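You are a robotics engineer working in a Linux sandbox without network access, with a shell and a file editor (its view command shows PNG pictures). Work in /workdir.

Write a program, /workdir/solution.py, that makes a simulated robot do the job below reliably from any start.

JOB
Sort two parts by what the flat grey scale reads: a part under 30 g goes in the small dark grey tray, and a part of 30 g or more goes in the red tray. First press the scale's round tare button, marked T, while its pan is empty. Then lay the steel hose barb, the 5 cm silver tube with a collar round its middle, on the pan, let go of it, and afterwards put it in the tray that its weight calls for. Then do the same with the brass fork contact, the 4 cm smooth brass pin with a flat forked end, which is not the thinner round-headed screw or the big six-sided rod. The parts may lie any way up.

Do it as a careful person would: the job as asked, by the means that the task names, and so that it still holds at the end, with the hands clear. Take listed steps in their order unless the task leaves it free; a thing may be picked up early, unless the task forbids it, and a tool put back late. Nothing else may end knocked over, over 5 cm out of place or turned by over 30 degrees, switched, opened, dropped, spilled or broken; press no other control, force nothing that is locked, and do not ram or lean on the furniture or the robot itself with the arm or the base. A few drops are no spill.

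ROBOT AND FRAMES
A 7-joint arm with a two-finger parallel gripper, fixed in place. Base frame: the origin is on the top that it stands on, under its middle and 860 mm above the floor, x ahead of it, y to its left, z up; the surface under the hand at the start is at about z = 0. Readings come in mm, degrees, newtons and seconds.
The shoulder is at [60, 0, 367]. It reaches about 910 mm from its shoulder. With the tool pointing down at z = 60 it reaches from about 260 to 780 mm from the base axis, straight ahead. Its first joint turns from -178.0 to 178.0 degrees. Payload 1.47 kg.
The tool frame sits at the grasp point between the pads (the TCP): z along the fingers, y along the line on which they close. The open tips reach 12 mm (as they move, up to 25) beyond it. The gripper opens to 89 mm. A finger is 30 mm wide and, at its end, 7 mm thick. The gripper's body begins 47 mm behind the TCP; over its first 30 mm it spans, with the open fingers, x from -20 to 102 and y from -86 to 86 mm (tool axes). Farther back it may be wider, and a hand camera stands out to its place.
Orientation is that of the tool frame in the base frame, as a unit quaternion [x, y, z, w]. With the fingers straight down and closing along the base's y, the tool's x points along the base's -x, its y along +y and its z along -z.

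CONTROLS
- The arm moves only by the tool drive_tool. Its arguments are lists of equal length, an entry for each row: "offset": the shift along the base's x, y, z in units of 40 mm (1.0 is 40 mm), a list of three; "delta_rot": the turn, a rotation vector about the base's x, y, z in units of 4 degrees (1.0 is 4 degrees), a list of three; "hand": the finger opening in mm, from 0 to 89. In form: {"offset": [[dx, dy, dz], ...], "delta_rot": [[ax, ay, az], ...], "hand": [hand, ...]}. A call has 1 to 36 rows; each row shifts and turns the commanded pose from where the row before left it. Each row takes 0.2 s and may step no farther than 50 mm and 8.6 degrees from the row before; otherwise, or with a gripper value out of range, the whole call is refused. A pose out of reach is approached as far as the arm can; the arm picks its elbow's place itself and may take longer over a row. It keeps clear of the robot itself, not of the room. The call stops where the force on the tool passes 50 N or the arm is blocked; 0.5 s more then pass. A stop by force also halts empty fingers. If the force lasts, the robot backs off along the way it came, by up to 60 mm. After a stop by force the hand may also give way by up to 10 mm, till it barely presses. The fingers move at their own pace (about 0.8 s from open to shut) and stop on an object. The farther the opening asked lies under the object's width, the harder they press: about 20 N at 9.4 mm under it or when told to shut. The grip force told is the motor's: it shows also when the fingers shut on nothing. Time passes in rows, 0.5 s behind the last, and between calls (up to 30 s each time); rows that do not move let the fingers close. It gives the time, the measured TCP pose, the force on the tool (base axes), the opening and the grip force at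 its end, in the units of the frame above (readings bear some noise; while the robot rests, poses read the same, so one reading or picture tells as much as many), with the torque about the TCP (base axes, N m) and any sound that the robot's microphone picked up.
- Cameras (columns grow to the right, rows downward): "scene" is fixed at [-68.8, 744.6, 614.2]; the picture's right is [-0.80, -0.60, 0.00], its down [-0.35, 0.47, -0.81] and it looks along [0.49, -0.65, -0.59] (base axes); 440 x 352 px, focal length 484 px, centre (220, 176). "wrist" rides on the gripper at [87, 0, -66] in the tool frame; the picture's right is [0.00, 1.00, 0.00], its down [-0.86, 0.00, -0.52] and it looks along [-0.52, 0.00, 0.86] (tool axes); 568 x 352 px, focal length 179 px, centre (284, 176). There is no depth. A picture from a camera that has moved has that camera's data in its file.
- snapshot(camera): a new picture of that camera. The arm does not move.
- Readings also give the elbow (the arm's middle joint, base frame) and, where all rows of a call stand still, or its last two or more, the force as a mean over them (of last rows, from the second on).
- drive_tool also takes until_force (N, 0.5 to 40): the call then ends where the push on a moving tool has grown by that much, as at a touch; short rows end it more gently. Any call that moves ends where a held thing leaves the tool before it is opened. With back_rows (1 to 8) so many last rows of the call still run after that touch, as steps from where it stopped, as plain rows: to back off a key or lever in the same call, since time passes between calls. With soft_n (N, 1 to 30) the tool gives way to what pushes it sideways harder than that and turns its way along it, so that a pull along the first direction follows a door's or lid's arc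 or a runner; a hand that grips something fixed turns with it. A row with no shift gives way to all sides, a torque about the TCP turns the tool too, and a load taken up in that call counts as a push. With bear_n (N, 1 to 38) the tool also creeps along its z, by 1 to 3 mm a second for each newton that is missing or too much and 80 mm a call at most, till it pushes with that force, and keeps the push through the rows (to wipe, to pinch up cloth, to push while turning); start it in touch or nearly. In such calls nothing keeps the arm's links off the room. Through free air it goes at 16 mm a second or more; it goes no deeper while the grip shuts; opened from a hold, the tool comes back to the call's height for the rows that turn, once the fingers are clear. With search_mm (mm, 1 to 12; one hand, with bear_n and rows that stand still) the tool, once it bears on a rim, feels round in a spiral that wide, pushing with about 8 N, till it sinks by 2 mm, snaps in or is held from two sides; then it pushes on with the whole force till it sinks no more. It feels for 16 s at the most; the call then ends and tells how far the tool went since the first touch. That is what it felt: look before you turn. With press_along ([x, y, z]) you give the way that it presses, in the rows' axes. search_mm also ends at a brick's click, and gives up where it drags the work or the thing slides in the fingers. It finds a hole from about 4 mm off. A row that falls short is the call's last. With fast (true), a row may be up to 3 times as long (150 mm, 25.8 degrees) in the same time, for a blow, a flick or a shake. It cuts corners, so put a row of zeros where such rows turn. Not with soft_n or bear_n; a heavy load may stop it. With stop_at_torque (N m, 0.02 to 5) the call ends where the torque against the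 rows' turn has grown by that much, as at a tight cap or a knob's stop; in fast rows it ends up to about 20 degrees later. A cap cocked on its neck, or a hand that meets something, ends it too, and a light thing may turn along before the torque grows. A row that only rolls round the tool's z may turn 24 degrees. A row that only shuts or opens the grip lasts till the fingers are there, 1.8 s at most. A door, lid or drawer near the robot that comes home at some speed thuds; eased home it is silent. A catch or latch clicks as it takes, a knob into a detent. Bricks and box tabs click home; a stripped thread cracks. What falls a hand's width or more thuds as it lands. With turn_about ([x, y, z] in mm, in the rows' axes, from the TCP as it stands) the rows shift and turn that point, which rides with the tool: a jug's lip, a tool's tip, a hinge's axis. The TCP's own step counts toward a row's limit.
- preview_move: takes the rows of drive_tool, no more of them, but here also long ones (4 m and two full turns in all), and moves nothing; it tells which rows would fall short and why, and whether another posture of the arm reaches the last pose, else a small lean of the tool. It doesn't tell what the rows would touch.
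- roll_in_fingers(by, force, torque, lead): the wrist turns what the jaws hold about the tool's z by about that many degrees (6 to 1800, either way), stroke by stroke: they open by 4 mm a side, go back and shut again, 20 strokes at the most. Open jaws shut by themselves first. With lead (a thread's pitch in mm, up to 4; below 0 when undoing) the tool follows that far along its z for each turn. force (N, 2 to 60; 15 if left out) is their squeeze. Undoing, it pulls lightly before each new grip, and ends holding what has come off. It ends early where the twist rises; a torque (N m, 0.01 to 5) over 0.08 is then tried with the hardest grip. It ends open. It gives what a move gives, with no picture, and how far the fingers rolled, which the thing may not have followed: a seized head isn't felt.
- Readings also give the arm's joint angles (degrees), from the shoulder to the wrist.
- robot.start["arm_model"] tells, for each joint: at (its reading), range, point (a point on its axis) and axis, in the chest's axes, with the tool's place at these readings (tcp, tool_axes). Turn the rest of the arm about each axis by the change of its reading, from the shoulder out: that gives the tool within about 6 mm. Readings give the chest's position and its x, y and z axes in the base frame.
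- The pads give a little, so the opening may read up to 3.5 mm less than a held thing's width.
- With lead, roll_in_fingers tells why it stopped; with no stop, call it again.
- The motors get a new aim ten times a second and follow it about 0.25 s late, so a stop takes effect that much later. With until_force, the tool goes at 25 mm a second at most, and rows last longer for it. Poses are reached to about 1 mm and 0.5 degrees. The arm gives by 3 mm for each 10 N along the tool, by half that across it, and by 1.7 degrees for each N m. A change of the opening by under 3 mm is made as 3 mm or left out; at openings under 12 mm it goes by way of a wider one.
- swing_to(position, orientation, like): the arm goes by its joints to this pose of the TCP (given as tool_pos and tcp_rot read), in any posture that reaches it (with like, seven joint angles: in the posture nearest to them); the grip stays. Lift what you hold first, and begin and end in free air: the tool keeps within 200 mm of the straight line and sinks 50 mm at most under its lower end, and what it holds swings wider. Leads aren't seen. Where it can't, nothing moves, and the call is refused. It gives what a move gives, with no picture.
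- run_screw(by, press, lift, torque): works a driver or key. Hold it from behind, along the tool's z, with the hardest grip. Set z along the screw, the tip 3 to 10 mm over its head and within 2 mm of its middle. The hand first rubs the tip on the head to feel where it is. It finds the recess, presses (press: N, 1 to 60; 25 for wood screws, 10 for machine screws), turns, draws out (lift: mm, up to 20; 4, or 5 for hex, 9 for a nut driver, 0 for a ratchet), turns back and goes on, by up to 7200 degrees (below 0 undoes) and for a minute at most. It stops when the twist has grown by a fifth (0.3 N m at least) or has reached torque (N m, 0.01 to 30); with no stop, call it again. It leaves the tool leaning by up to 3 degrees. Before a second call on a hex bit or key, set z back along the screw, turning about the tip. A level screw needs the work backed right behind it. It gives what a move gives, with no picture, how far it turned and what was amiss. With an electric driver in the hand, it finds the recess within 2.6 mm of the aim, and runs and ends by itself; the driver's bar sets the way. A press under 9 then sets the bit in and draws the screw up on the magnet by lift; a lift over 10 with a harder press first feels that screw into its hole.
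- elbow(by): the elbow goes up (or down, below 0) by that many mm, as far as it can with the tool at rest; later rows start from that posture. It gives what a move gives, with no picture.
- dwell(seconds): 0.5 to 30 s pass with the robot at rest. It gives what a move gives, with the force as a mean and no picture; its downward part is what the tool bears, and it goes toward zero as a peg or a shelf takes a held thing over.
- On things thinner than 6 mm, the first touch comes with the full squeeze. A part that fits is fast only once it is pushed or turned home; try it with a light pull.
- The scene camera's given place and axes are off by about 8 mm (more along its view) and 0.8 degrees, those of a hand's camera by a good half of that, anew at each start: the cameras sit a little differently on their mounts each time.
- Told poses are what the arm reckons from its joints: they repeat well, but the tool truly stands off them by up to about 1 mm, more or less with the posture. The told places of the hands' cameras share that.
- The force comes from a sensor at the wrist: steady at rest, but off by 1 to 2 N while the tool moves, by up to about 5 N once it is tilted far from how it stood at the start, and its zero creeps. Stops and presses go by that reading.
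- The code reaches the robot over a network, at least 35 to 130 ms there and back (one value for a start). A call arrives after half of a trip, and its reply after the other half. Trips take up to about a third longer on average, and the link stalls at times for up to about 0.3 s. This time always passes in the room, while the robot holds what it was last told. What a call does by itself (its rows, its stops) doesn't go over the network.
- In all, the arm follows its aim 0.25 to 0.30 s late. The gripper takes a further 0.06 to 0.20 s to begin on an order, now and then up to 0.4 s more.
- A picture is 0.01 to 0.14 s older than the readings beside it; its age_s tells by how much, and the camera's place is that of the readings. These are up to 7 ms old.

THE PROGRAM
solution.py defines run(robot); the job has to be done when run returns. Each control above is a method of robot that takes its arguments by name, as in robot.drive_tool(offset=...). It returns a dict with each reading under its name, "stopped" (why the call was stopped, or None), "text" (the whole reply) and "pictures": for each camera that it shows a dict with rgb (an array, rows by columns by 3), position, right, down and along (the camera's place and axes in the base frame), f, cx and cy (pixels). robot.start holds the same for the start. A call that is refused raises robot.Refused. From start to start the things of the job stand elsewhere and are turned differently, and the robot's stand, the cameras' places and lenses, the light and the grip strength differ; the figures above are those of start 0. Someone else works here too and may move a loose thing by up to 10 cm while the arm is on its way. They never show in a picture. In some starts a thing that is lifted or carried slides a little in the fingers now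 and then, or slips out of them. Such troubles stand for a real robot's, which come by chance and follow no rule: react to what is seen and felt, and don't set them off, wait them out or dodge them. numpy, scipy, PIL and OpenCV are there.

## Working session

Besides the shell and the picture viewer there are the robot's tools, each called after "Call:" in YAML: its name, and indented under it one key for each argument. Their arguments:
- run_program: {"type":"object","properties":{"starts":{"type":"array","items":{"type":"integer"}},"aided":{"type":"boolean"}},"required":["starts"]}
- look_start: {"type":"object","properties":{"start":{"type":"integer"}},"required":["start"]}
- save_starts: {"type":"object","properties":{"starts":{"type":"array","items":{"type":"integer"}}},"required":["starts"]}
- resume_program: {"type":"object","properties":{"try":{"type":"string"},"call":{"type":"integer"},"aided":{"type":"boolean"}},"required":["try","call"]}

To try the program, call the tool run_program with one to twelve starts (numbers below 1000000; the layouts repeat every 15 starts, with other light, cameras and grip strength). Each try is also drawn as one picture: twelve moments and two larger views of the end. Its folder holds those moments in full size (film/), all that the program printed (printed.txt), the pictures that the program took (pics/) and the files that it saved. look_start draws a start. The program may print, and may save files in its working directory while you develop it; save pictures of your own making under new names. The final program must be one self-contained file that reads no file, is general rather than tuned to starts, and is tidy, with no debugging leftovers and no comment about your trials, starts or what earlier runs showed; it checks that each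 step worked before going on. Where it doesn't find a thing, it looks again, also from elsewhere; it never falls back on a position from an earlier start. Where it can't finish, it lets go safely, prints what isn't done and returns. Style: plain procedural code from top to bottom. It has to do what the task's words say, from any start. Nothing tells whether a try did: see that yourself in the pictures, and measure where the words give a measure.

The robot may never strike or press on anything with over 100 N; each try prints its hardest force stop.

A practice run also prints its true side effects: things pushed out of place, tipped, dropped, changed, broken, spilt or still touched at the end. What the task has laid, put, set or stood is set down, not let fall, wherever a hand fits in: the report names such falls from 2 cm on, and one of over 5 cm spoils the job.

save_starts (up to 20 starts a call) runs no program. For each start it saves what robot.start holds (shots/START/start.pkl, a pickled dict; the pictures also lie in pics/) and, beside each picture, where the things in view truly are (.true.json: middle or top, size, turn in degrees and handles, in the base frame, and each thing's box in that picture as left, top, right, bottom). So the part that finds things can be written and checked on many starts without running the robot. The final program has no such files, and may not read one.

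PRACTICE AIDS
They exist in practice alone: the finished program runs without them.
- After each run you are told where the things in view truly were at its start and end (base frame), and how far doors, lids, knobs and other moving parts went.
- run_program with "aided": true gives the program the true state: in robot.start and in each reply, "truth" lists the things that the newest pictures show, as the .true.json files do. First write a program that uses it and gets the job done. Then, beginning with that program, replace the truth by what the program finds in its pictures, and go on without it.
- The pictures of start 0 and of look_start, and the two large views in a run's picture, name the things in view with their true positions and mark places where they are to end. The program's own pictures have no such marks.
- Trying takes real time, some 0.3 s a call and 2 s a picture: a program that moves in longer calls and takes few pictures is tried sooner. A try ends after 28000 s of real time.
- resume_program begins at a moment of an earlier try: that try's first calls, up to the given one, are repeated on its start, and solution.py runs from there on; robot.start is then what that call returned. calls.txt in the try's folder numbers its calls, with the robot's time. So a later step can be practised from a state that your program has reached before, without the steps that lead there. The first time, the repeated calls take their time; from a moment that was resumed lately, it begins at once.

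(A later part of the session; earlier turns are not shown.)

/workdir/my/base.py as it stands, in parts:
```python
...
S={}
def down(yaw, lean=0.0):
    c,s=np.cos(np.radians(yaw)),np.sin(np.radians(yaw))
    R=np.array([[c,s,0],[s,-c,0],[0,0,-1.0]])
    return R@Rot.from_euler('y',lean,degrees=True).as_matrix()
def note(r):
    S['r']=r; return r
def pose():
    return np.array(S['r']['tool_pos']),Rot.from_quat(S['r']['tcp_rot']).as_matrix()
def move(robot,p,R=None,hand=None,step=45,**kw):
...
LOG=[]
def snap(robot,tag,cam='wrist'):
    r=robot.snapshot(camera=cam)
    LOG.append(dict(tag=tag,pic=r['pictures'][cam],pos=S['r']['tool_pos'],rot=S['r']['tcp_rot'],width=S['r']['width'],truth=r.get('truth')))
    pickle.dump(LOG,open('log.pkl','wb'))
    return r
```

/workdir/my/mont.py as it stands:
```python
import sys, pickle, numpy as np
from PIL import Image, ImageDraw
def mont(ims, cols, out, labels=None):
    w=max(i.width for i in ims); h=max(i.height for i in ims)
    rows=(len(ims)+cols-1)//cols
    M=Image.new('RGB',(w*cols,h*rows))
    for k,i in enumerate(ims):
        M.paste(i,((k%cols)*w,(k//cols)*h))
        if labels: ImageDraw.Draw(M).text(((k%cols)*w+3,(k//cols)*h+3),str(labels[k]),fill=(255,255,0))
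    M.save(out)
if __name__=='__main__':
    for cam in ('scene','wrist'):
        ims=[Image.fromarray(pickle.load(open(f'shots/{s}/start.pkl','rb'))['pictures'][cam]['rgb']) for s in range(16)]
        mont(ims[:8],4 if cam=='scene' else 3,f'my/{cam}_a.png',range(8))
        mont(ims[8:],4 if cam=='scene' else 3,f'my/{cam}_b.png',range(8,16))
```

```bash
cd /workdir; sed -e 's/F \[.*None//' runs/004_start1/printed.txt | awk 'NR%2==1' | cut -c1-150 | head -14; python3 - <<'E'
import pickle
for s in range(20):
    d=pickle.load(open(f'/workdir/shots/{s}/start.pkl','rb')); print(s,d['joint angles'][:3],d['elbow'],end=' | ')
E
```

```text
move [512.9 -24.4 330. ] -> [512.5, -25.3, 330.0] t 1.2  [91.4, -40.8, -77.7, 117.3, -41.0, 77.0, -151.5] []
move [403.5 236.7 310.9] -> [403.8, 236.6, 310.7] t 4.1  [130.4, -35.2, -93.3, 112.7, -10.8, 80.4, -115.8] []
move [379.6 372.  310.9] -> [379.1, 371.9, 311.3] t 7.3  [123.5, -18.0, -79.0, 129.5, 10.2, 40.8, -69.3] []
move [473.8 273.2 310.9] -> [474.4, 273.3, 310.8] t 10.5  [77.2, -12.1, -45.2, 140.2, -5.7, 21.1, -9.4] []
move [394.2 177.7 310.9] -> [394.0, 177.5, 310.8] t 13.7  [44.3, -31.0, -9.3, 155.2, -37.3, 39.4, 66.4] []
move [303.8 403.  310.9] -> [303.3, 403.1, 310.6] t 16.9  [52.3, 13.7, 19.7, 104.1, -27.1, 82.0, 135.4] []
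move [413.6 241.1 310.9] -> [413.3, 241.2, 311.3] t 22.3  [92.9, -32.4, -65.0, 139.3, -5.0, 43.7, -63.2] []
move [425.5 409.5 149.9] -> [425.1, 409.9, 150.1] t 25.1  [174.0, -48.2, -121.1, 107.7, -40.2, 50.3, -64.3] []
move [414.5 420.5 114. ] -> [414.5, 420.2, 114.6] t 27.2  [175.2, -62.1, -112.7, 104.7, -66.1, 63.3, -46.3] []
move [365.8 207.2 134. ] -> [365.9, 207.4, 133.5] t 29.9  [126.7, -49.6, -96.3, 144.0, -67.7, 55.0, -53.9] []
move [311.2 189.9 134. ] -> [312.0, 189.1, 133.9] t 32.9  [116.3, -38.7, -89.0, 155.5, -61.9, 44.9, 0.7] []
move [268.3 220.  104. ] -> [269.0, 219.6, 104.1] t 36.0  [135.0, -24.5, -100.5, 158.4, -56.8, 29.1, 56.7] []
move [322. 251.  80.] -> [321.5, 251.1, 80.2] t 38.0  [152.9, -35.5, -118.3, 145.2, -64.9, 34.2, 44.9] []
move [630.8 317.2 134. ] -> [631.3, 317.4, 134.1] t 42.2  [172.2, -70.0, -115.6, 73.2, -62.2, 73.2, -78.6] []
0 [44.8, -15.9, 7.5] [34.0, -16.9, 663.0] | 1 [97.4, -43.6, -91.2] [138.0, -194.2, 577.9] | 2 [102.3, -28.0, -71.5] [134.9, -108.9, 634.1] | 3 [-74.5, 41.9, 83.0] [164.0, -179.3, 581.0] | 4 [54.2, -21.1, -20.8] [40.1, -59.1, 657.9] | 5 [-60.9, 38.4, 83.2] [196.1, -138.0, 593.0] | 6 [44.0, -22.9, 7.3] [7.9, -41.1, 656.9] | 7 [79.8, 14.5, 7.1] [75.1, 123.1, 637.9] | 8 [70.2, 11.6, 6.7] [91.0, 105.0, 644.1] | 9 [-70.2, 42.7, 84.0] [177.9, -173.0, 579.0] | 10 [56.9, -11.5, 6.7] [51.1, -3.1, 665.1] | 11 [60.8, 11.7, 6.2] [109.0, 99.1, 643.1] | 12 [59.8, -1.5, 5.4] [78.1, 41.0, 661.0] | 13 [57.0, 2.0, 6.0] [88.9, 55.0, 658.0] | 14 [75.9, 1.2, 5.1] [70.1, 58.0, 659.1] | 15 [53.5, 3.4, 7.0] [96.0, 59.9, 656.0] | 16 [25.7, 4.2, 11.1] [121.0, 41.2, 655.9] | 17 [85.5, -32.5, -73.3] [99.2, -147.8, 621.9] | 18 [70.4, -0.9, 6.3] [71.1, 47.1, 660.9] | 19 [87.8, -32.7, -70.2] [103.9, -145.3, 623.1] | 
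```

View /workdir/runs/004_start1/film.png

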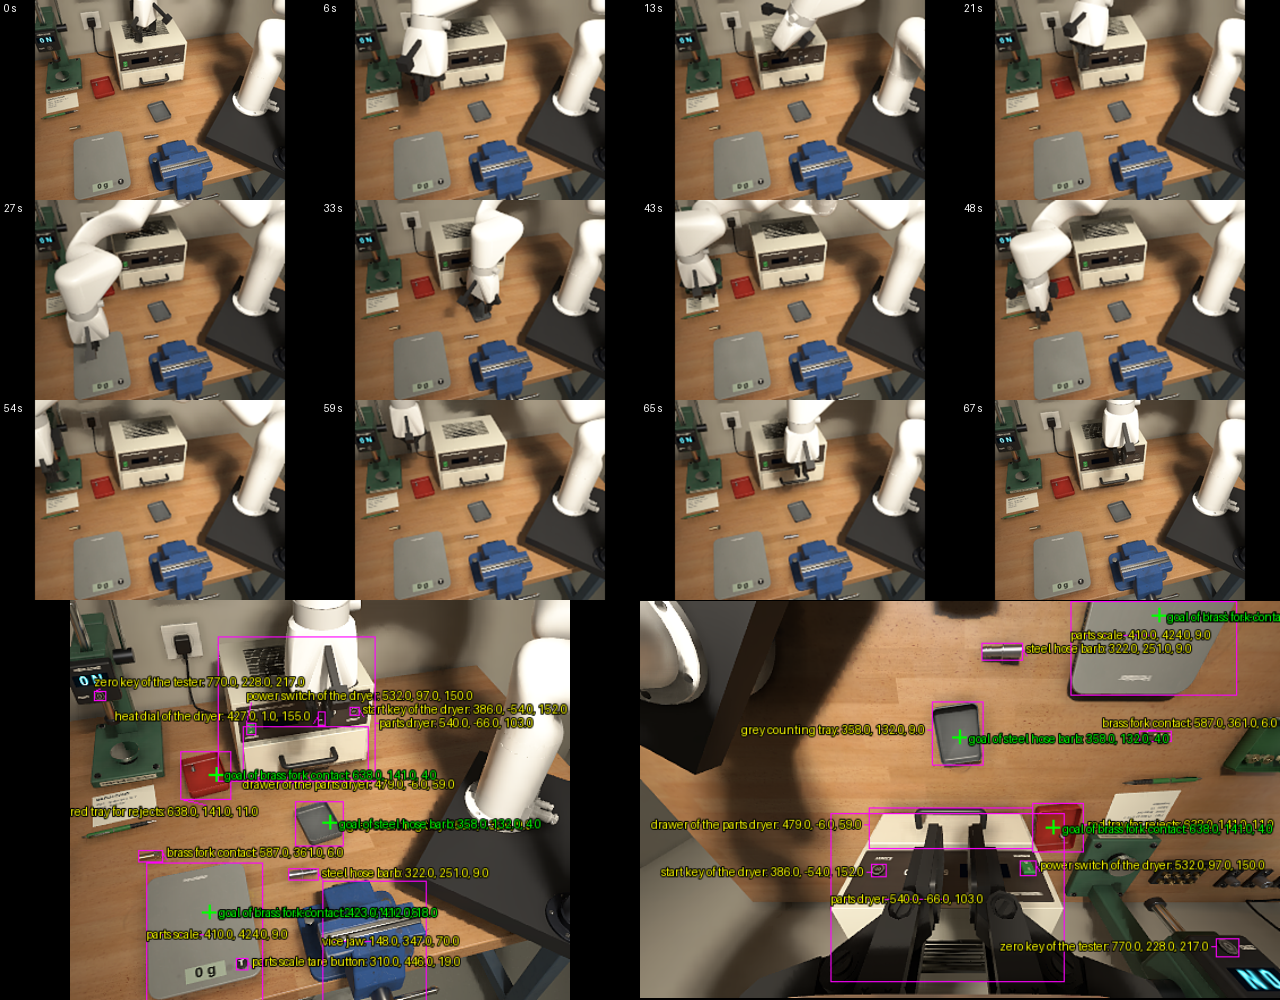

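```bash
cd /workdir; cat my/base.py > solution.py; cat >> solution.py <<'E'
import cv2
T={}
def upd(r):
    for t in r.get('truth') or []: T[t['name']]=t
def sn(robot,tag,cam='wrist'):
    upd(snap(robot,tag,cam))
def swing(robot,p,yaw,lean):
    az=np.degrees(np.arctan2(p[1],p[0]))
    r=note(robot.swing_to(position=list(p),orientation=list(Rot.from_matrix(down(yaw,lean)).as_quat()),like=[az,0,0,130,0,50,az-yaw]))
    print('swing',np.round(p),yaw,r['tool_pos'],r['time'],r['stopped'],r['joint angles'],r['elbow'])
def cam_over(robot,xy,z,yaw,lean,tag,hand=None,sw=False):
    R=down(yaw,lean); p=np.array([xy[0],xy[1],z])-R@[87,0,-66]
    if sw: swing(robot,p,yaw,lean)
    else: move(robot,p,R,hand=hand)
    note(robot.dwell(seconds=0.5)); sn(robot,tag)
def elbow(robot):
    r=note(robot.elbow(by=150)); print('elbow',r['tool_pos'],r['time'],r['stopped'],r['joint angles'],r['elbow'])
def run(robot):
    note(robot.start); S['hand']=0; upd(robot.start)
    LOG.clear()
    for c in('scene','wrist'): LOG.append(dict(tag='start'+c,pic=robot.start['pictures'][c],pos=robot.start['tool_pos'],rot=robot.start['tcp_rot'],width=robot.start['width'],truth=robot.start['truth']))
    p,R=pose()
    move(robot,[p[0],p[1],340])
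    c=robot.start['pictures']['scene']; hit=c['position']-c['along']*c['position'][2]/c['along'][2]
    az=np.degrees(np.arctan2(hit[1],hit[0]))
    cam_over(robot,450*hit[:2]/np.linalg.norm(hit[:2]),480,az,31,'first',sw=True)
    az=35.
    e=np.array([np.cos(np.radians(az)),np.sin(np.radians(az))]); t=np.array([-e[1],e[0]]); c=500*e
    for (a,b,yaw) in ((-20,110,-90),(-40,-110,-40),(90,-60,10),(40,130,70),(-60,0,125)):
        cam_over(robot,c+a*e+b*t,410,az+yaw,28,'survey',sw=True)
    pan=np.array(T['parts scale pan']['top'])
    cam_over(robot,pan[:2]+[-50,50],230,135,10,'scale',hand=0)
    cam_over(robot,pan[:2]+[-70,70],180,135,0,'scale')
    elbow(robot)
    for name in ('steel hose barb','brass fork contact'):
        for yaw,z,d in ((135,200,25),(80,200,25),(30,170,25)):
            b=np.array(T[name]['centre']); u=np.array([np.cos(np.radians(yaw)),np.sin(np.radians(yaw))])
            cam_over(robot,b[:2]+d*u,z,yaw,0,name,hand=40)
        b=np.array(T[name]['centre'])
        move(robot,[b[0],b[1],80],down(45)); elbow(robot); sn(robot,name+' hover')
        move(robot,[b[0],b[1],150])
    p,R=pose(); move(robot,[p[0],p[1],280])
    for name in ('reject tray','count tray'):
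        if name not in T: continue
        b=np.array(T[name]['top'])
        cam_over(robot,b[:2]+[-40,40],330,135,15,name,hand=14)
        move(robot,[b[0]-25,b[1]+25,235],down(135)); elbow(robot); sn(robot,name+' hover')
        move(robot,[b[0]-25,b[1]+25,280])
E
```

```text
(no output)
```

Call:
run_program:
  starts: [1]
  aided: true

```text
start 1: the program ran to its end; ended at 73 s after 67 calls; force stops 0; side effects: none; picture: runs/005_start1/film.png
truly, at the start (base frame, mm): parts scale tare button middle [310.0, 446.0, 19.0], slid to -0.0 (shut 0.0, open 2.0); steel hose barb middle [322.0, 251.0, 9.0], turned -135.0 degrees; parts scale pan top [423.0, 412.0, 18.0], turned -135.0 degrees; count tray top [358.0, 132.0, 4.0], turned -37.0 degrees; brass fork contact middle [587.0, 361.0, 6.0], turned -135.0 degrees; reject tray top [638.0, 141.0, 4.0], turned -38.0 degrees; heat dial of the dryer middle [427.0, 1.0, 155.0], turned to -90.0 degrees (shut -90.0, open 90.0); parts dryer middle [540.0, -66.0, 103.0], turned -135.0 degrees; power switch of the dryer middle [532.0, 97.0, 150.0], turned to 9.0 degrees (shut 9.0, open -9.0); start key of the dryer middle [386.0, -54.0, 152.0], slid to -0.0 (shut 0.0, open 2.0); drawer of the parts dryer middle [479.0, -6.0, 59.0], slid to 0.0 (shut 0.0, open 160.0); red tray for rejects middle [638.0, 141.0, 11.0], turned -38.0 degrees; grey counting tray middle [358.0, 132.0, 9.0], turned -37.0 degrees; parts dryer plug middle [840.0, -62.0, 170.0], turned -135.0 degrees; parts dryer cord middle [794.0, -55.0, 39.0]; lever of the compression tester middle [819.0, 110.0, 335.0], turned to -0.0 degrees (shut 0.0, open 110.0)
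truly, at the end (base frame, mm): parts scale tare button middle [310.0, 446.0, 19.0], slid to -0.0 (shut 0.0, open 2.0); steel hose barb middle [322.0, 251.0, 9.0], turned -135.0 degrees; parts scale pan top [423.0, 412.0, 18.0], turned -135.0 degrees; count tray top [358.0, 132.0, 4.0], turned -37.0 degrees; brass fork contact middle [587.0, 361.0, 6.0], turned -135.0 degrees; reject tray top [638.0, 141.0, 4.0], turned -38.0 degrees; heat dial of the dryer middle [427.0, 1.0, 155.0], turned to -90.0 degrees (shut -90.0, open 90.0); power switch of the dryer middle [532.0, 97.0, 150.0], turned to 9.0 degrees (shut 9.0, open -9.0); start key of the dryer middle [386.0, -54.0, 152.0], slid to -0.0 (shut 0.0, open 2.0); grey counting tray middle [358.0, 132.0, 9.0], turned -37.0 degrees; drawer of the parts dryer middle [479.0, -6.0, 59.0], slid to 0.0 (shut 0.0, open 160.0); vice jaw middle [148.0, 347.0, 70.0], slid to 0.0 (shut 0.0, open 80.0); parts dryer middle [540.0, -66.0, 103.0], turned -135.0 degrees; parts scale middle [410.0, 424.0, 9.0], turned -135.0 degrees; red tray for rejects middle [638.0, 141.0, 11.0], turned -38.0 degrees; vice screw bar middle [95.0, 400.0, 46.0], turned to 0.0 degrees (shut 0.0, open 200.0)
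truly, parts that move: parts scale tare button slides from 0 (shut) to 2 (open) mm: -0 at the start, -0 to -0 on the way, -0 at the end; heat dial of the dryer turns from -90 (shut) to 90 (open) degrees: -90 at the start, -90 to -90 on the way, -90 at the end; power switch of the dryer turns from 9 (shut) to -9 (open) degrees: 9 at the start, 9 to 9 on the way, 9 at the end; start key of the dryer slides from 0 (shut) to 2 (open) mm: -0 at the start, -0 to -0 on the way, -0 at the end; drawer of the parts dryer slides from 0 (shut) to 160 (open) mm: 0 at the start, 0 to 0 on the way, 0 at the end; lever of the compression tester turns from 0 (shut) to 110 (open) degrees: -0 at the start, -0 to -0 on the way, -0 at the end; zero key of the tester slides from 0 (shut) to 2 (open) mm: -0 at the start, -0 to -0 on the way, -0 at the end; ram of the tester slides from 0 (shut) to 76 (open) mm: -0 at the start, -0 to -0 on the way, -0 at the end
 24.0, -45.1] []
move [268.3 220.  104. ] -> [267.9, 220.5, 103.6] t 39.2 F [0.1, 0.0, -0.2] w 40.0 0.1 None [23.5, 1.4, 22.6, 163.0, -2.5, 15.6, 18.6] []
move [322. 251.  80.] -> [322.5, 251.1, 79.7] t 41.5 F [0.1, -0.1, -0.2] w 40.0 0.0 None [22.8, 15.4, 17.6, 150.2, -17.5, 15.7, 11.8] []
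elbow [322.3, 251.6, 79.7] 42.5 None [23.0, 15.4, 17.4, 150.2, -17.6, 15.6, 12.1] [170.1, 63.9, 636.0]
move [322. 251. 150.] -> [321.4, 250.7, 150.1] t 43.6 F [-0.7, 0.3, -0.2] w 40.0 0.0 None [17.3, 0.1, 26.5, 151.3, -0.2, 28.3, -0.7] []
move [630.8 317.2 134. ] -> [631.7, 316.4, 134.0] t 46.7 F [0.0, 0.2, -0.4] w 40.0 0.0 None [11.4, 52.3, 25.7, 76.1, -24.0, 57.2, -94.1] []
move [576.2 299.9 134. ] -> [576.2, 300.1, 134.7] t 49.9 F [-0.3, -0.1, -0.1] w 40.0 0.0 None [16.3, 39.5, 16.5, 95.8, -14.4, 47.0, -40.5] []
move [533.3 330.  104. ] -> [533.3, 330.3, 104.0] t 53.4 F [0.1, 0.4, 0.0] w 40.0 0.1 None [28.7, 38.5, 6.9, 101.9, -6.6, 40.0, 9.2] []
move [587. 361.  80.] -> [586.8, 360.5, 79.2] t 55.6 F [0.0, 0.0, 0.1] w 40.0 0.0 None [27.4, 52.1, 9.2, 82.0, -9.9, 46.8, -5.0] []
elbow [586.4, 360.4, 79.5] 56.6 None [27.4, 51.9, 9.2, 82.4, -10.0, 46.5, -4.9] [289.1, 128.1, 507.1]
move [587. 361. 150.] -> [587.3, 361.4, 150.5] t 57.9 F [0.2, 0.3, 0.1] w 40.0 0.0 None [26.9, 44.9, 10.2, 82.2, -8.9, 53.7, -5.5] []
move [587.3 361.4 280. ] -> [586.9, 361.4, 279.4] t 59.1 F [0.2, 0.6, -0.5] w 40.0 0.0 None [26.6, 36.6, 11.4, 74.2, -7.2, 70.0, -6.6] []
move [645.3 133.7 243.7] -> [646.0, 134.3, 243.9] t 62.2 F [0.0, 0.5, 0.3] w 14.0 0.1 None [-10.7, 40.0, 27.4, 78.0, -4.5, 73.6, -121.4] []
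move [613. 166. 235.] -> [613.3, 165.8, 235.4] t 64.6 F [0.2, 0.2, -0.1] w 14.0 0.0 None [-4.4, 27.7, 25.1, 98.1, -14.0, 57.1, -109.5] []
elbow [613.3, 166.0, 235.2] 65.5 None [-4.4, 27.8, 25.2, 98.1, -14.0, 57.1, -109.5] [239.8, 8.0, 604.0]
move [613. 166. 280.] -> [612.6, 165.4, 279.2] t 66.5 F [-0.2, 0.0, 0.1] w 14.0 0.1 None [-5.0, 24.7, 26.1, 95.0, -12.2, 62.9, -110.7] []
move [365.3 124.7 243.7] -> [365.6, 124.6, 244.0] t 68.4 F [0.1, 0.3, -0.3] w 14.0 0.1 None [-12.2, -16.0, 26.0, 145.5, 22.9, 59.5, -135.9] []
move [333. 157. 235.] -> [333.5, 157.3, 235.3] t 70.7 F [-0.1, 0.4, 0.3] w 14.0 0.0 None [-6.1, -27.9, 36.7, 154.8, 21.2, 50.1, -121.8] []
elbow [333.7, 157.2, 235.3] 71.8 None [2.8, -25.4, 27.6, 155.1, 15.4, 48.7, -117.4] [-25.0, 19.9, 652.0]
move [333. 157. 280.] -> [332.0, 157.1, 279.9] t 72.8 F [0.2, 0.4, -0.1] w 14.0 0.0 None [3.7, -30.9, 25.0, 151.1, 14.8, 58.0, -117.7] []
```

```bash
cd /workdir; sed -e 's/F \[.*None//' runs/005_start1/printed.txt | cut -c1-150 | head -20
```

```text
move [512.9 -24.4 340. ] -> [512.1, -24.5, 340.2] t 1.2  [91.2, -40.7, -76.8, 116.0, -40.0, 78.4, -152.0] []
swing [400.  85. 379.] 12.042246719899124 [400.6, 85.3, 378.8] 5.1 None [16.1, -49.8, -1.5, 159.9, -3.9, 38.8, 5.1] [-121.9, -54.0, 595.9]
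swing [304. 403. 311.] -55.0 [303.5, 403.6, 310.6] 9.7 None [73.3, 12.9, -3.7, 104.5, -22.3, 80.0, 132.0] [96.8, 111.0, 641.0]
swing [394. 178. 311.] -5.0 [394.2, 177.3, 310.5] 13.2 None [31.7, -31.1, 2.6, 156.5, -28.1, 35.4, 59.3] [-31.9, -54.0, 644.8]
swing [485. 257. 311.] 45.0 [485.2, 257.0, 311.0] 17.2 None [7.6, -8.8, 22.6, 138.8, 25.3, 24.1, -34.8] [60.1, 19.9, 664.1]
swing [380. 372. 311.] 105.0 [379.4, 372.1, 310.6] 20.3 None [51.8, -2.3, -11.1, 127.6, 34.4, 47.3, -86.5] [92.1, 25.1, 661.9]
swing [403. 237. 311.] 160.0 [403.8, 236.5, 311.0] 23.4 None [3.2, 6.9, 21.6, 112.1, 17.1, 82.3, -140.3] [143.1, 23.9, 652.0]
move [425.5 409.5 149.9] -> [425.5, 409.5, 149.7] t 26.5  [27.3, 30.3, 19.5, 109.6, 0.2, 41.7, -91.0] []
move [414.5 420.5 114. ] -> [416.1, 420.4, 114.2] t 28.8  [38.2, 33.7, 12.3, 109.2, -11.3, 38.1, -77.4] []
elbow [415.6, 420.5, 114.3] 30.9 None [38.2, 33.6, 12.4, 109.3, -11.4, 38.0, -77.4] [214.0, 135.9, 582.8]
move [365.8 207.2 134. ] -> [365.1, 207.0, 133.7] t 32.7  [19.5, 4.5, 14.3, 149.9, -2.7, 26.0, -98.7] []
move [311.2 189.9 134. ] -> [310.8, 189.8, 134.9] t 36.0  [21.7, -4.8, 16.1, 160.6, 3.1, 24.0, -45.1] []
move [268.3 220.  104. ] -> [267.9, 220.5, 103.6] t 39.2  [23.5, 1.4, 22.6, 163.0, -2.5, 15.6, 18.6] []
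move [322. 251.  80.] -> [322.5, 251.1, 79.7] t 41.5  [22.8, 15.4, 17.6, 150.2, -17.5, 15.7, 11.8] []
elbow [322.3, 251.6, 79.7] 42.5 None [23.0, 15.4, 17.4, 150.2, -17.6, 15.6, 12.1] [170.1, 63.9, 636.0]
move [322. 251. 150.] -> [321.4, 250.7, 150.1] t 43.6  [17.3, 0.1, 26.5, 151.3, -0.2, 28.3, -0.7] []
move [630.8 317.2 134. ] -> [631.7, 316.4, 134.0] t 46.7  [11.4, 52.3, 25.7, 76.1, -24.0, 57.2, -94.1] []
move [576.2 299.9 134. ] -> [576.2, 300.1, 134.7] t 49.9  [16.3, 39.5, 16.5, 95.8, -14.4, 47.0, -40.5] []
move [533.3 330.  104. ] -> [533.3, 330.3, 104.0] t 53.4  [28.7, 38.5, 6.9, 101.9, -6.6, 40.0, 9.2] []
move [587. 361.  80.] -> [586.8, 360.5, 79.2] t 55.6  [27.4, 52.1, 9.2, 82.0, -9.9, 46.8, -5.0] []
```

```bash
cd /workdir; sed -i 's/450\*hit/520*hit/; s/^    print(.move.*$/    if r["stopped"]: print(r["stopped"])/; s/^    print(.swing.*$/    if r["stopped"]: print(r["stopped"])/; s/; print(.elbow.*$//' solution.py; cp solution.py my/collect1.py
```

```text
(no output)
```

Call:
run_program:
  starts: [3,4,7,11,13,15]
  aided: true

```text
start 3: the program ran to its end; ended at 74 s after 67 calls; force stops 0; side effects: none; picture: runs/006_start3/film.png
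truly, at the start (base frame, mm): parts scale tare button middle [346.0, 482.0, 19.0], slid to -0.0 (shut 0.0, open 2.0); steel hose barb middle [357.0, 286.0, 9.0], turned -135.0 degrees; parts scale pan top [458.0, 447.0, 18.0], turned -135.0 degrees; count tray top [618.0, 205.0, 4.0], turned 135.0 degrees; brass fork contact middle [622.0, 396.0, 6.0], turned -135.0 degrees; reject tray top [429.0, 197.0, 4.0], turned -24.0 degrees; heat dial of the dryer middle [462.0, 37.0, 155.0], turned to -90.0 degrees (shut -90.0, open 90.0); parts dryer middle [576.0, -31.0, 103.0], turned -135.0 degrees; start key of the dryer middle [422.0, -19.0, 152.0], slid to -0.0 (shut 0.0, open 2.0); power switch of the dryer middle [567.0, 133.0, 150.0], turned to 9.0 degrees (shut 9.0, open -9.0); drawer of the parts dryer middle [515.0, 30.0, 59.0], slid to 0.0 (shut 0.0, open 160.0); threaded nickel sleeve middle [465.0, 203.0, 12.0], turned -4.0 degrees; grey counting tray middle [618.0, 205.0, 9.0], turned 135.0 degrees; red tray for rejects middle [429.0, 197.0, 11.0], turned -24.0 degrees; parts dryer plug middle [875.0, -27.0, 170.0], turned -135.0 degrees; parts dryer cord middle [829.0, -20.0, 39.0]
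truly, at the end (base frame, mm): parts scale tare button middle [346.0, 482.0, 19.0], slid to -0.0 (shut 0.0, open 2.0); steel hose barb middle [357.0, 286.0, 9.0], turned -135.0 degrees; parts scale pan top [458.0, 447.0, 18.0], turned -135.0 degrees; count tray top [618.0, 205.0, 4.0], turned 135.0 degrees; brass fork contact middle [622.0, 396.0, 6.0], turned -135.0 degrees; reject tray top [429.0, 197.0, 4.0], turned -24.0 degrees; power switch of the dryer middle [567.0, 133.0, 150.0], turned to 9.0 degrees (shut 9.0, open -9.0); zero key of the tester middle [806.0, 263.0, 217.0], slid to -0.0 (shut 0.0, open 2.0); ram of the tester middle [845.0, 230.0, 238.0], slid to -0.0 (shut 0.0, open 76.0); heat dial of the dryer middle [462.0, 37.0, 155.0], turned to -90.0 degrees (shut -90.0, open 90.0); grey counting tray middle [618.0, 205.0, 9.0], turned 135.0 degrees; lever of the compression tester middle [855.0, 145.0, 335.0], turned to -0.0 degrees (shut 0.0, open 110.0); threaded nickel sleeve middle [465.0, 203.0, 12.0], turned -4.0 degrees; drawer of the parts dryer middle [515.0, 30.0, 59.0], slid to 0.0 (shut 0.0, open 160.0); parts dryer middle [576.0, -31.0, 103.0], turned -135.0 degrees; red tray for rejects middle [429.0, 197.0, 11.0], turned -24.0 degrees
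truly, parts that move: parts scale tare button slides from 0 (shut) to 2 (open) mm: -0 at the start, -0 to -0 on the way, -0 at the end; heat dial of the dryer turns from -90 (shut) to 90 (open) degrees: -90 at the start, -90 to -90 on the way, -90 at the end; start key of the dryer slides from 0 (shut) to 2 (open) mm: -0 at the start, -0 to -0 on the way, -0 at the end; power switch of the dryer turns from 9 (shut) to -9 (open) degrees: 9 at the start, 9 to 9 on the way, 9 at the end; drawer of the parts dryer slides from 0 (shut) to 160 (open) mm: 0 at the start, 0 to 0 on the way, 0 at the end; lever of the compression tester turns from 0 (shut) to 110 (open) degrees: -0 at the start, -0 to -0 on the way, -0 at the end; zero key of the tester slides from 0 (shut) to 2 (open) mm: -0 at the start, -0 to -0 on the way, -0 at the end; ram of the tester slides from 0 (shut) to 76 (open) mm: -0 at the start, -0 to -0 on the way, -0 at the end

start 4: the program ran to its end; ended at 70 s after 67 calls; force stops 0; side effects: none; picture: runs/006_start4/film.png
truly, at the start (base frame, mm): parts scale tare button middle [310.0, 446.0, 19.0], slid to -0.0 (shut 0.0, open 2.0); steel hose barb middle [322.0, 251.0, 9.0], turned -135.0 degrees; parts scale pan top [423.0, 412.0, 18.0], turned -135.0 degrees; count tray top [383.0, 84.0, 4.0], turned -172.0 degrees; brass fork contact middle [587.0, 361.0, 6.0], turned -135.0 degrees; reject tray top [622.0, 191.0, 4.0], turned -116.0 degrees; heat dial of the dryer middle [427.0, 1.0, 155.0], turned to -90.0 degrees (shut -90.0, open 90.0); power switch of the dryer middle [532.0, 97.0, 150.0], turned to 9.0 degrees (shut 9.0, open -9.0); grey counting tray middle [383.0, 84.0, 9.0], turned -172.0 degrees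; start key of the dryer middle [386.0, -54.0, 152.0], slid to -0.0 (shut 0.0, open 2.0); vice jaw middle [148.0, 347.0, 70.0], slid to 0.0 (shut 0.0, open 80.0); drawer of the parts dryer middle [479.0, -6.0, 59.0], slid to 0.0 (shut 0.0, open 160.0); parts scale middle [410.0, 424.0, 9.0], turned -135.0 degrees; parts dryer middle [540.0, -66.0, 103.0], turned -135.0 degrees; red tray for rejects middle [622.0, 191.0, 11.0], turned -116.0 degrees; threaded nickel sleeve middle [627.0, 155.0, 12.0], turned -96.0 degrees
truly, at the end (base frame, mm): parts scale tare button middle [310.0, 446.0, 19.0], slid to -0.0 (shut 0.0, open 2.0); steel hose barb middle [322.0, 251.0, 9.0], turned -135.0 degrees; parts scale pan top [423.0, 412.0, 18.0], turned -135.0 degrees; count tray top [383.0, 84.0, 4.0], turned -172.0 degrees; brass fork contact middle [587.0, 361.0, 6.0], turned -135.0 degrees; reject tray top [622.0, 191.0, 4.0], turned -116.0 degrees; heat dial of the dryer middle [427.0, 1.0, 155.0], turned to -90.0 degrees (shut -90.0, open 90.0); start key of the dryer middle [386.0, -54.0, 152.0], slid to -0.0 (shut 0.0, open 2.0); power switch of the dryer middle [532.0, 97.0, 150.0], turned to 9.0 degrees (shut 9.0, open -9.0); grey counting tray middle [383.0, 84.0, 9.0], turned -172.0 degrees; drawer of the parts dryer middle [479.0, -6.0, 59.0], slid to 0.0 (shut 0.0, open 160.0); parts dryer middle [540.0, -66.0, 103.0], turned -135.0 degrees; vice jaw middle [148.0, 347.0, 70.0], slid to 0.0 (shut 0.0, open 80.0); threaded nickel sleeve middle [627.0, 155.0, 12.0], turned -96.0 degrees; red tray for rejects middle [622.0, 191.0, 11.0], turned -116.0 degrees; parts scale middle [410.0, 424.0, 9.0], turned -135.0 degrees
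truly, parts that move: parts scale tare button slides from 0 (shut) to 2 (open) mm: -0 at the start, -0 to -0 on the way, -0 at the end; heat dial of the dryer turns from -90 (shut) to 90 (open) degrees: -90 at the start, -90 to -90 on the way, -90 at the end; power switch of the dryer turns from 9 (shut) to -9 (open) degrees: 9 at the start, 9 to 9 on the way, 9 at the end; start key of the dryer slides from 0 (shut) to 2 (open) mm: -0 at the start, -0 to -0 on the way, -0 at the end; vice jaw slides from 0 (shut) to 80 (open) mm: 0 at the start, 0 to 0 on the way, 0 at the end; drawer of the parts dryer slides from 0 (shut) to 160 (open) mm: 0 at the start, 0 to 0 on the way, 0 at the end; vice screw bar turns from 0 (shut) to 200 (open) degrees: 0 at the start, 0 to 0 on the way, 0 at the end; zero key of the tester slides from 0 (shut) to 2 (open) mm: -0 at the start, -0 to -0 on the way, -0 at the end

start 7: the program ran to its end; ended at 77 s after 67 calls; force stops 0; side effects: none; picture: runs/006_start7/film.png
truly, at the start (base frame, mm): parts scale tare button middle [275.0, 411.0, 19.0], slid to -0.0 (shut 0.0, open 2.0); steel hose barb middle [286.0, 215.0, 9.0], turned -135.0 degrees; parts scale pan top [387.0, 376.0, 18.0], turned -135.0 degrees; count tray top [334.0, 138.0, 4.0], turned 92.0 degrees; brass fork contact middle [551.0, 325.0, 6.0], turned -135.0 degrees; reject tray top [495.0, 191.0, 4.0], turned -176.0 degrees; vice screw bar middle [60.0, 364.0, 46.0], turned to 0.0 degrees (shut 0.0, open 200.0); vice jaw middle [113.0, 311.0, 70.0], slid to 0.0 (shut 0.0, open 80.0); parts scale middle [375.0, 389.0, 9.0], turned -135.0 degrees
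truly, at the end (base frame, mm): parts scale tare button middle [275.0, 411.0, 19.0], slid to -0.0 (shut 0.0, open 2.0); steel hose barb middle [286.0, 215.0, 9.0], turned -135.0 degrees; parts scale pan top [387.0, 376.0, 18.0], turned -135.0 degrees; count tray top [334.0, 138.0, 4.0], turned 92.0 degrees; brass fork contact middle [551.0, 325.0, 6.0], turned -135.0 degrees; reject tray top [495.0, 191.0, 4.0], turned -176.0 degrees; heat dial of the dryer middle [392.0, -34.0, 155.0], turned to -90.0 degrees (shut -90.0, open 90.0); power switch of the dryer middle [497.0, 62.0, 150.0], turned to 9.0 degrees (shut 9.0, open -9.0); grey counting tray middle [334.0, 138.0, 9.0], turned 92.0 degrees; start key of the dryer middle [351.0, -89.0, 152.0], slid to -0.0 (shut 0.0, open 2.0); threaded nickel sleeve middle [466.0, 169.0, 12.0], turned -156.0 degrees; vice jaw middle [113.0, 311.0, 70.0], slid to 0.0 (shut 0.0, open 80.0); drawer of the parts dryer middle [444.0, -41.0, 59.0], slid to 0.0 (shut 0.0, open 160.0); red tray for rejects middle [495.0, 191.0, 11.0], turned -176.0 degrees; parts scale middle [375.0, 389.0, 9.0], turned -135.0 degrees; parts dryer middle [505.0, -102.0, 103.0], turned -135.0 degrees
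truly, parts that move: parts scale tare button slides from 0 (shut) to 2 (open) mm: -0 at the start, -0 to -0 on the way, -0 at the end; vice screw bar turns from 0 (shut) to 200 (open) degrees: 0 at the start, 0 to 0 on the way, 0 at the end; vice jaw slides from 0 (shut) to 80 (open) mm: 0 at the start, 0 to 0 on the way, 0 at the end; power switch of the dryer turns from 9 (shut) to -9 (open) degrees: 9 at the start, 9 to 9 on the way, 9 at the end; heat dial of the dryer turns from -90 (shut) to 90 (open) degrees: -90 at the start, -90 to -90 on the way, -90 at the end; drawer of the parts dryer slides from 0 (shut) to 160 (open) mm: 0 at the start, 0 to 0 on the way, 0 at the end; start key of the dryer slides from 0 (shut) to 2 (open) mm: -0 at the start, -0 to -0 on the way, -0 at the end; zero key of the tester slides from 0 (shut) to 2 (open) mm: -0 at the start, -0 to -0 on the way, -0 at the end

start 11: the program ran to its end; ended at 69 s after 67 calls; force stops 0; side effects: none; picture: runs/006_start11/film.png
truly, at the start (base frame, mm): parts scale tare button middle [310.0, 446.0, 19.0], slid to -0.0 (shut 0.0, open 2.0); steel hose barb middle [322.0, 251.0, 9.0], turned -135.0 degrees; parts scale pan top [423.0, 412.0, 18.0], turned -135.0 degrees; count tray top [468.0, 214.0, 4.0], turned -45.0 degrees; brass fork contact middle [587.0, 361.0, 6.0], turned -135.0 degrees; reject tray top [610.0, 183.0, 4.0], turned -136.0 degrees; vice jaw middle [148.0, 347.0, 70.0], slid to 0.0 (shut 0.0, open 80.0); vice screw bar middle [95.0, 400.0, 46.0], turned to 0.0 degrees (shut 0.0, open 200.0); parts scale middle [410.0, 424.0, 9.0], turned -135.0 degrees; grey counting tray middle [468.0, 214.0, 9.0], turned -45.0 degrees
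truly, at the end (base frame, mm): parts scale tare button middle [310.0, 446.0, 19.0], slid to -0.0 (shut 0.0, open 2.0); steel hose barb middle [322.0, 251.0, 9.0], turned -135.0 degrees; parts scale pan top [423.0, 412.0, 18.0], turned -135.0 degrees; count tray top [468.0, 214.0, 4.0], turned -45.0 degrees; brass fork contact middle [587.0, 361.0, 6.0], turned -135.0 degrees; reject tray top [610.0, 183.0, 4.0], turned -136.0 degrees; heat dial of the dryer middle [427.0, 1.0, 155.0], turned to -90.0 degrees (shut -90.0, open 90.0); grey counting tray middle [468.0, 214.0, 9.0], turned -45.0 degrees; start key of the dryer middle [386.0, -54.0, 152.0], slid to -0.0 (shut 0.0, open 2.0); red tray for rejects middle [610.0, 183.0, 11.0], turned -136.0 degrees; threaded nickel sleeve middle [603.0, 148.0, 12.0], turned -116.0 degrees; parts scale middle [410.0, 424.0, 9.0], turned -135.0 degrees; drawer of the parts dryer middle [479.0, -6.0, 59.0], slid to 0.0 (shut 0.0, open 160.0); zero key of the tester middle [770.0, 228.0, 217.0], slid to -0.0 (shut 0.0, open 2.0); parts dryer middle [540.0, -66.0, 103.0], turned -135.0 degrees; ram of the tester middle [810.0, 195.0, 238.0], slid to -0.0 (shut 0.0, open 76.0)
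truly, parts that move: parts scale tare button slides from 0 (shut) to 2 (open) mm: -0 at the start, -0 to -0 on the way, -0 at the end; vice jaw slides from 0 (shut) to 80 (open) mm: 0 at the start, 0 to 0 on the way, 0 at the end; vice screw bar turns from 0 (shut) to 200 (open) degrees: 0 at the start, 0 to 0 on the way, 0 at the end; power switch of the dryer turns from 9 (shut) to -9 (open) degrees: 9 at the start, 9 to 9 on the way, 9 at the end; heat dial of the dryer turns from -90 (shut) to 90 (open) degrees: -90 at the start, -90 to -90 on the way, -90 at the end; start key of the dryer slides from 0 (shut) to 2 (open) mm: -0 at the start, -0 to -0 on the way, -0 at the end; drawer of the parts dryer slides from 0 (shut) to 160 (open) mm: 0 at the start, 0 to 0 on the way, 0 at the end; ram of the tester slides from 0 (shut) to 76 (open) mm: -0 at the start, -0 to -0 on the way, -0 at the end

start 13: the program ran to its end; ended at 70 s after 67 calls; force stops 0; side effects: none; picture: runs/006_start13/film.png
truly, at the start (base frame, mm): parts scale tare button middle [310.0, 446.0, 19.0], slid to -0.0 (shut 0.0, open 2.0); steel hose barb middle [322.0, 251.0, 9.0], turned -135.0 degrees; parts scale pan top [423.0, 412.0, 18.0], turned -135.0 degrees; count tray top [391.0, 145.0, 4.0], turned -89.0 degrees; brass fork contact middle [587.0, 361.0, 6.0], turned -135.0 degrees; reject tray top [503.0, 230.0, 4.0], turned 119.0 degrees; vice jaw middle [148.0, 347.0, 70.0], slid to 0.0 (shut 0.0, open 80.0); vice screw bar middle [95.0, 400.0, 46.0], turned to 0.0 degrees (shut 0.0, open 200.0); parts scale middle [410.0, 424.0, 9.0], turned -135.0 degrees; threaded nickel sleeve middle [471.0, 246.0, 12.0], turned 139.0 degrees; grey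 counting tray middle [391.0, 145.0, 9.0], turned -89.0 degrees; red tray for rejects middle [503.0, 230.0, 11.0], turned 119.0 degrees; power switch of the dryer middle [532.0, 97.0, 150.0], turned to 9.0 degrees (shut 9.0, open -9.0); heat dial of the dryer middle [427.0, 1.0, 155.0], turned to -90.0 degrees (shut -90.0, open 90.0)
truly, at the end (base frame, mm): parts scale tare button middle [310.0, 446.0, 19.0], slid to -0.0 (shut 0.0, open 2.0); steel hose barb middle [373.0, 236.0, 9.0], turned -51.0 degrees; parts scale pan top [423.0, 412.0, 18.0], turned -135.0 degrees; count tray top [391.0, 145.0, 4.0], turned -89.0 degrees; brass fork contact middle [587.0, 361.0, 6.0], turned -135.0 degrees; reject tray top [503.0, 230.0, 4.0], turned 119.0 degrees; heat dial of the dryer middle [427.0, 1.0, 155.0], turned to -90.0 degrees (shut -90.0, open 90.0); power switch of the dryer middle [532.0, 97.0, 150.0], turned to 9.0 degrees (shut 9.0, open -9.0); start key of the dryer middle [386.0, -54.0, 152.0], slid to -0.0 (shut 0.0, open 2.0); grey counting tray middle [391.0, 145.0, 9.0], turned -89.0 degrees; threaded nickel sleeve middle [471.0, 246.0, 12.0], turned 139.0 degrees; drawer of the parts dryer middle [479.0, -6.0, 59.0], slid to 0.0 (shut 0.0, open 160.0); red tray for rejects middle [503.0, 230.0, 11.0], turned 119.0 degrees; parts dryer middle [540.0, -66.0, 103.0], turned -135.0 degrees; vice jaw middle [148.0, 347.0, 70.0], slid to 0.0 (shut 0.0, open 80.0); parts scale middle [410.0, 424.0, 9.0], turned -135.0 degrees
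truly, parts that move: parts scale tare button slides from 0 (shut) to 2 (open) mm: -0 at the start, -0 to -0 on the way, -0 at the end; vice jaw slides from 0 (shut) to 80 (open) mm: 0 at the start, 0 to 0 on the way, 0 at the end; vice screw bar turns from 0 (shut) to 200 (open) degrees: 0 at the start, 0 to 0 on the way, 0 at the end; power switch of the dryer turns from 9 (shut) to -9 (open) degrees: 9 at the start, 9 to 9 on the way, 9 at the end; heat dial of the dryer turns from -90 (shut) to 90 (open) degrees: -90 at the start, -90 to -90 on the way, -90 at the end; drawer of the parts dryer slides from 0 (shut) to 160 (open) mm: 0 at the start, 0 to 0 on the way, 0 at the end; ram of the tester slides from 0 (shut) to 76 (open) mm: -0 at the start, -0 to -0 on the way, -0 at the end; start key of the dryer slides from 0 (shut) to 2 (open) mm: -0 at the start, -0 to -0 on the way, -0 at the end

start 15: the program ran to its end; ended at 72 s after 67 calls; force stops 0; side effects: none; picture: runs/006_start15/film.png
truly, at the start (base frame, mm): parts scale tare button middle [310.0, 446.0, 19.0], slid to -0.0 (shut 0.0, open 2.0); steel hose barb middle [322.0, 251.0, 9.0], turned -135.0 degrees; parts scale pan top [423.0, 412.0, 18.0], turned -135.0 degrees; count tray top [384.0, 67.0, 4.0], turned -98.0 degrees; brass fork contact middle [587.0, 361.0, 6.0], turned -135.0 degrees; reject tray top [561.0, 249.0, 4.0], turned 123.0 degrees; vice jaw middle [148.0, 347.0, 70.0], slid to 0.0 (shut 0.0, open 80.0); parts scale middle [410.0, 424.0, 9.0], turned -135.0 degrees; vice screw bar middle [95.0, 400.0, 46.0], turned to 0.0 degrees (shut 0.0, open 200.0); threaded nickel sleeve middle [528.0, 263.0, 12.0], turned 143.0 degrees; red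 tray for rejects middle [561.0, 249.0, 11.0], turned 123.0 degrees; power switch of the dryer middle [532.0, 97.0, 150.0], turned to 9.0 degrees (shut 9.0, open -9.0); grey counting tray middle [384.0, 67.0, 9.0], turned -98.0 degrees; heat dial of the dryer middle [427.0, 1.0, 155.0], turned to -90.0 degrees (shut -90.0, open 90.0)
truly, at the end (base frame, mm): parts scale tare button middle [310.0, 446.0, 19.0], slid to -0.0 (shut 0.0, open 2.0); steel hose barb middle [322.0, 251.0, 9.0], turned -135.0 degrees; parts scale pan top [423.0, 412.0, 18.0], turned -135.0 degrees; count tray top [384.0, 67.0, 4.0], turned -98.0 degrees; brass fork contact middle [587.0, 361.0, 6.0], turned -135.0 degrees; reject tray top [561.0, 249.0, 4.0], turned 123.0 degrees; heat dial of the dryer middle [427.0, 1.0, 155.0], turned to -90.0 degrees (shut -90.0, open 90.0); start key of the dryer middle [386.0, -54.0, 152.0], slid to -0.0 (shut 0.0, open 2.0); power switch of the dryer middle [532.0, 97.0, 150.0], turned to 9.0 degrees (shut 9.0, open -9.0); drawer of the parts dryer middle [479.0, -6.0, 59.0], slid to 0.0 (shut 0.0, open 160.0); grey counting tray middle [384.0, 67.0, 9.0], turned -98.0 degrees; parts dryer middle [540.0, -66.0, 103.0], turned -135.0 degrees; threaded nickel sleeve middle [528.0, 263.0, 12.0], turned 143.0 degrees; red tray for rejects middle [561.0, 249.0, 11.0], turned 123.0 degrees; vice jaw middle [148.0, 347.0, 70.0], slid to 0.0 (shut 0.0, open 80.0); bottom second small parts cabinet drawer middle [688.0, -110.0, 419.0], slid to 0.0 (shut 0.0, open 125.0)
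truly, parts that move: parts scale tare button slides from 0 (shut) to 2 (open) mm: -0 at the start, -0 to -0 on the way, -0 at the end; vice jaw slides from 0 (shut) to 80 (open) mm: 0 at the start, 0 to 0 on the way, 0 at the end; vice screw bar turns from 0 (shut) to 200 (open) degrees: 0 at the start, 0 to 0 on the way, 0 at the end; power switch of the dryer turns from 9 (shut) to -9 (open) degrees: 9 at the start, 9 to 9 on the way, 9 at the end; heat dial of the dryer turns from -90 (shut) to 90 (open) degrees: -90 at the start, -90 to -90 on the way, -90 at the end; start key of the dryer slides from 0 (shut) to 2 (open) mm: -0 at the start, -0 to -0 on the way, -0 at the end; zero key of the tester slides from 0 (shut) to 2 (open) mm: -0 at the start, -0 to -0 on the way, -0 at the end; drawer of the parts dryer slides from 0 (shut) to 160 (open) mm: 0 at the start, 0 to 0 on the way, 0 at the end
```

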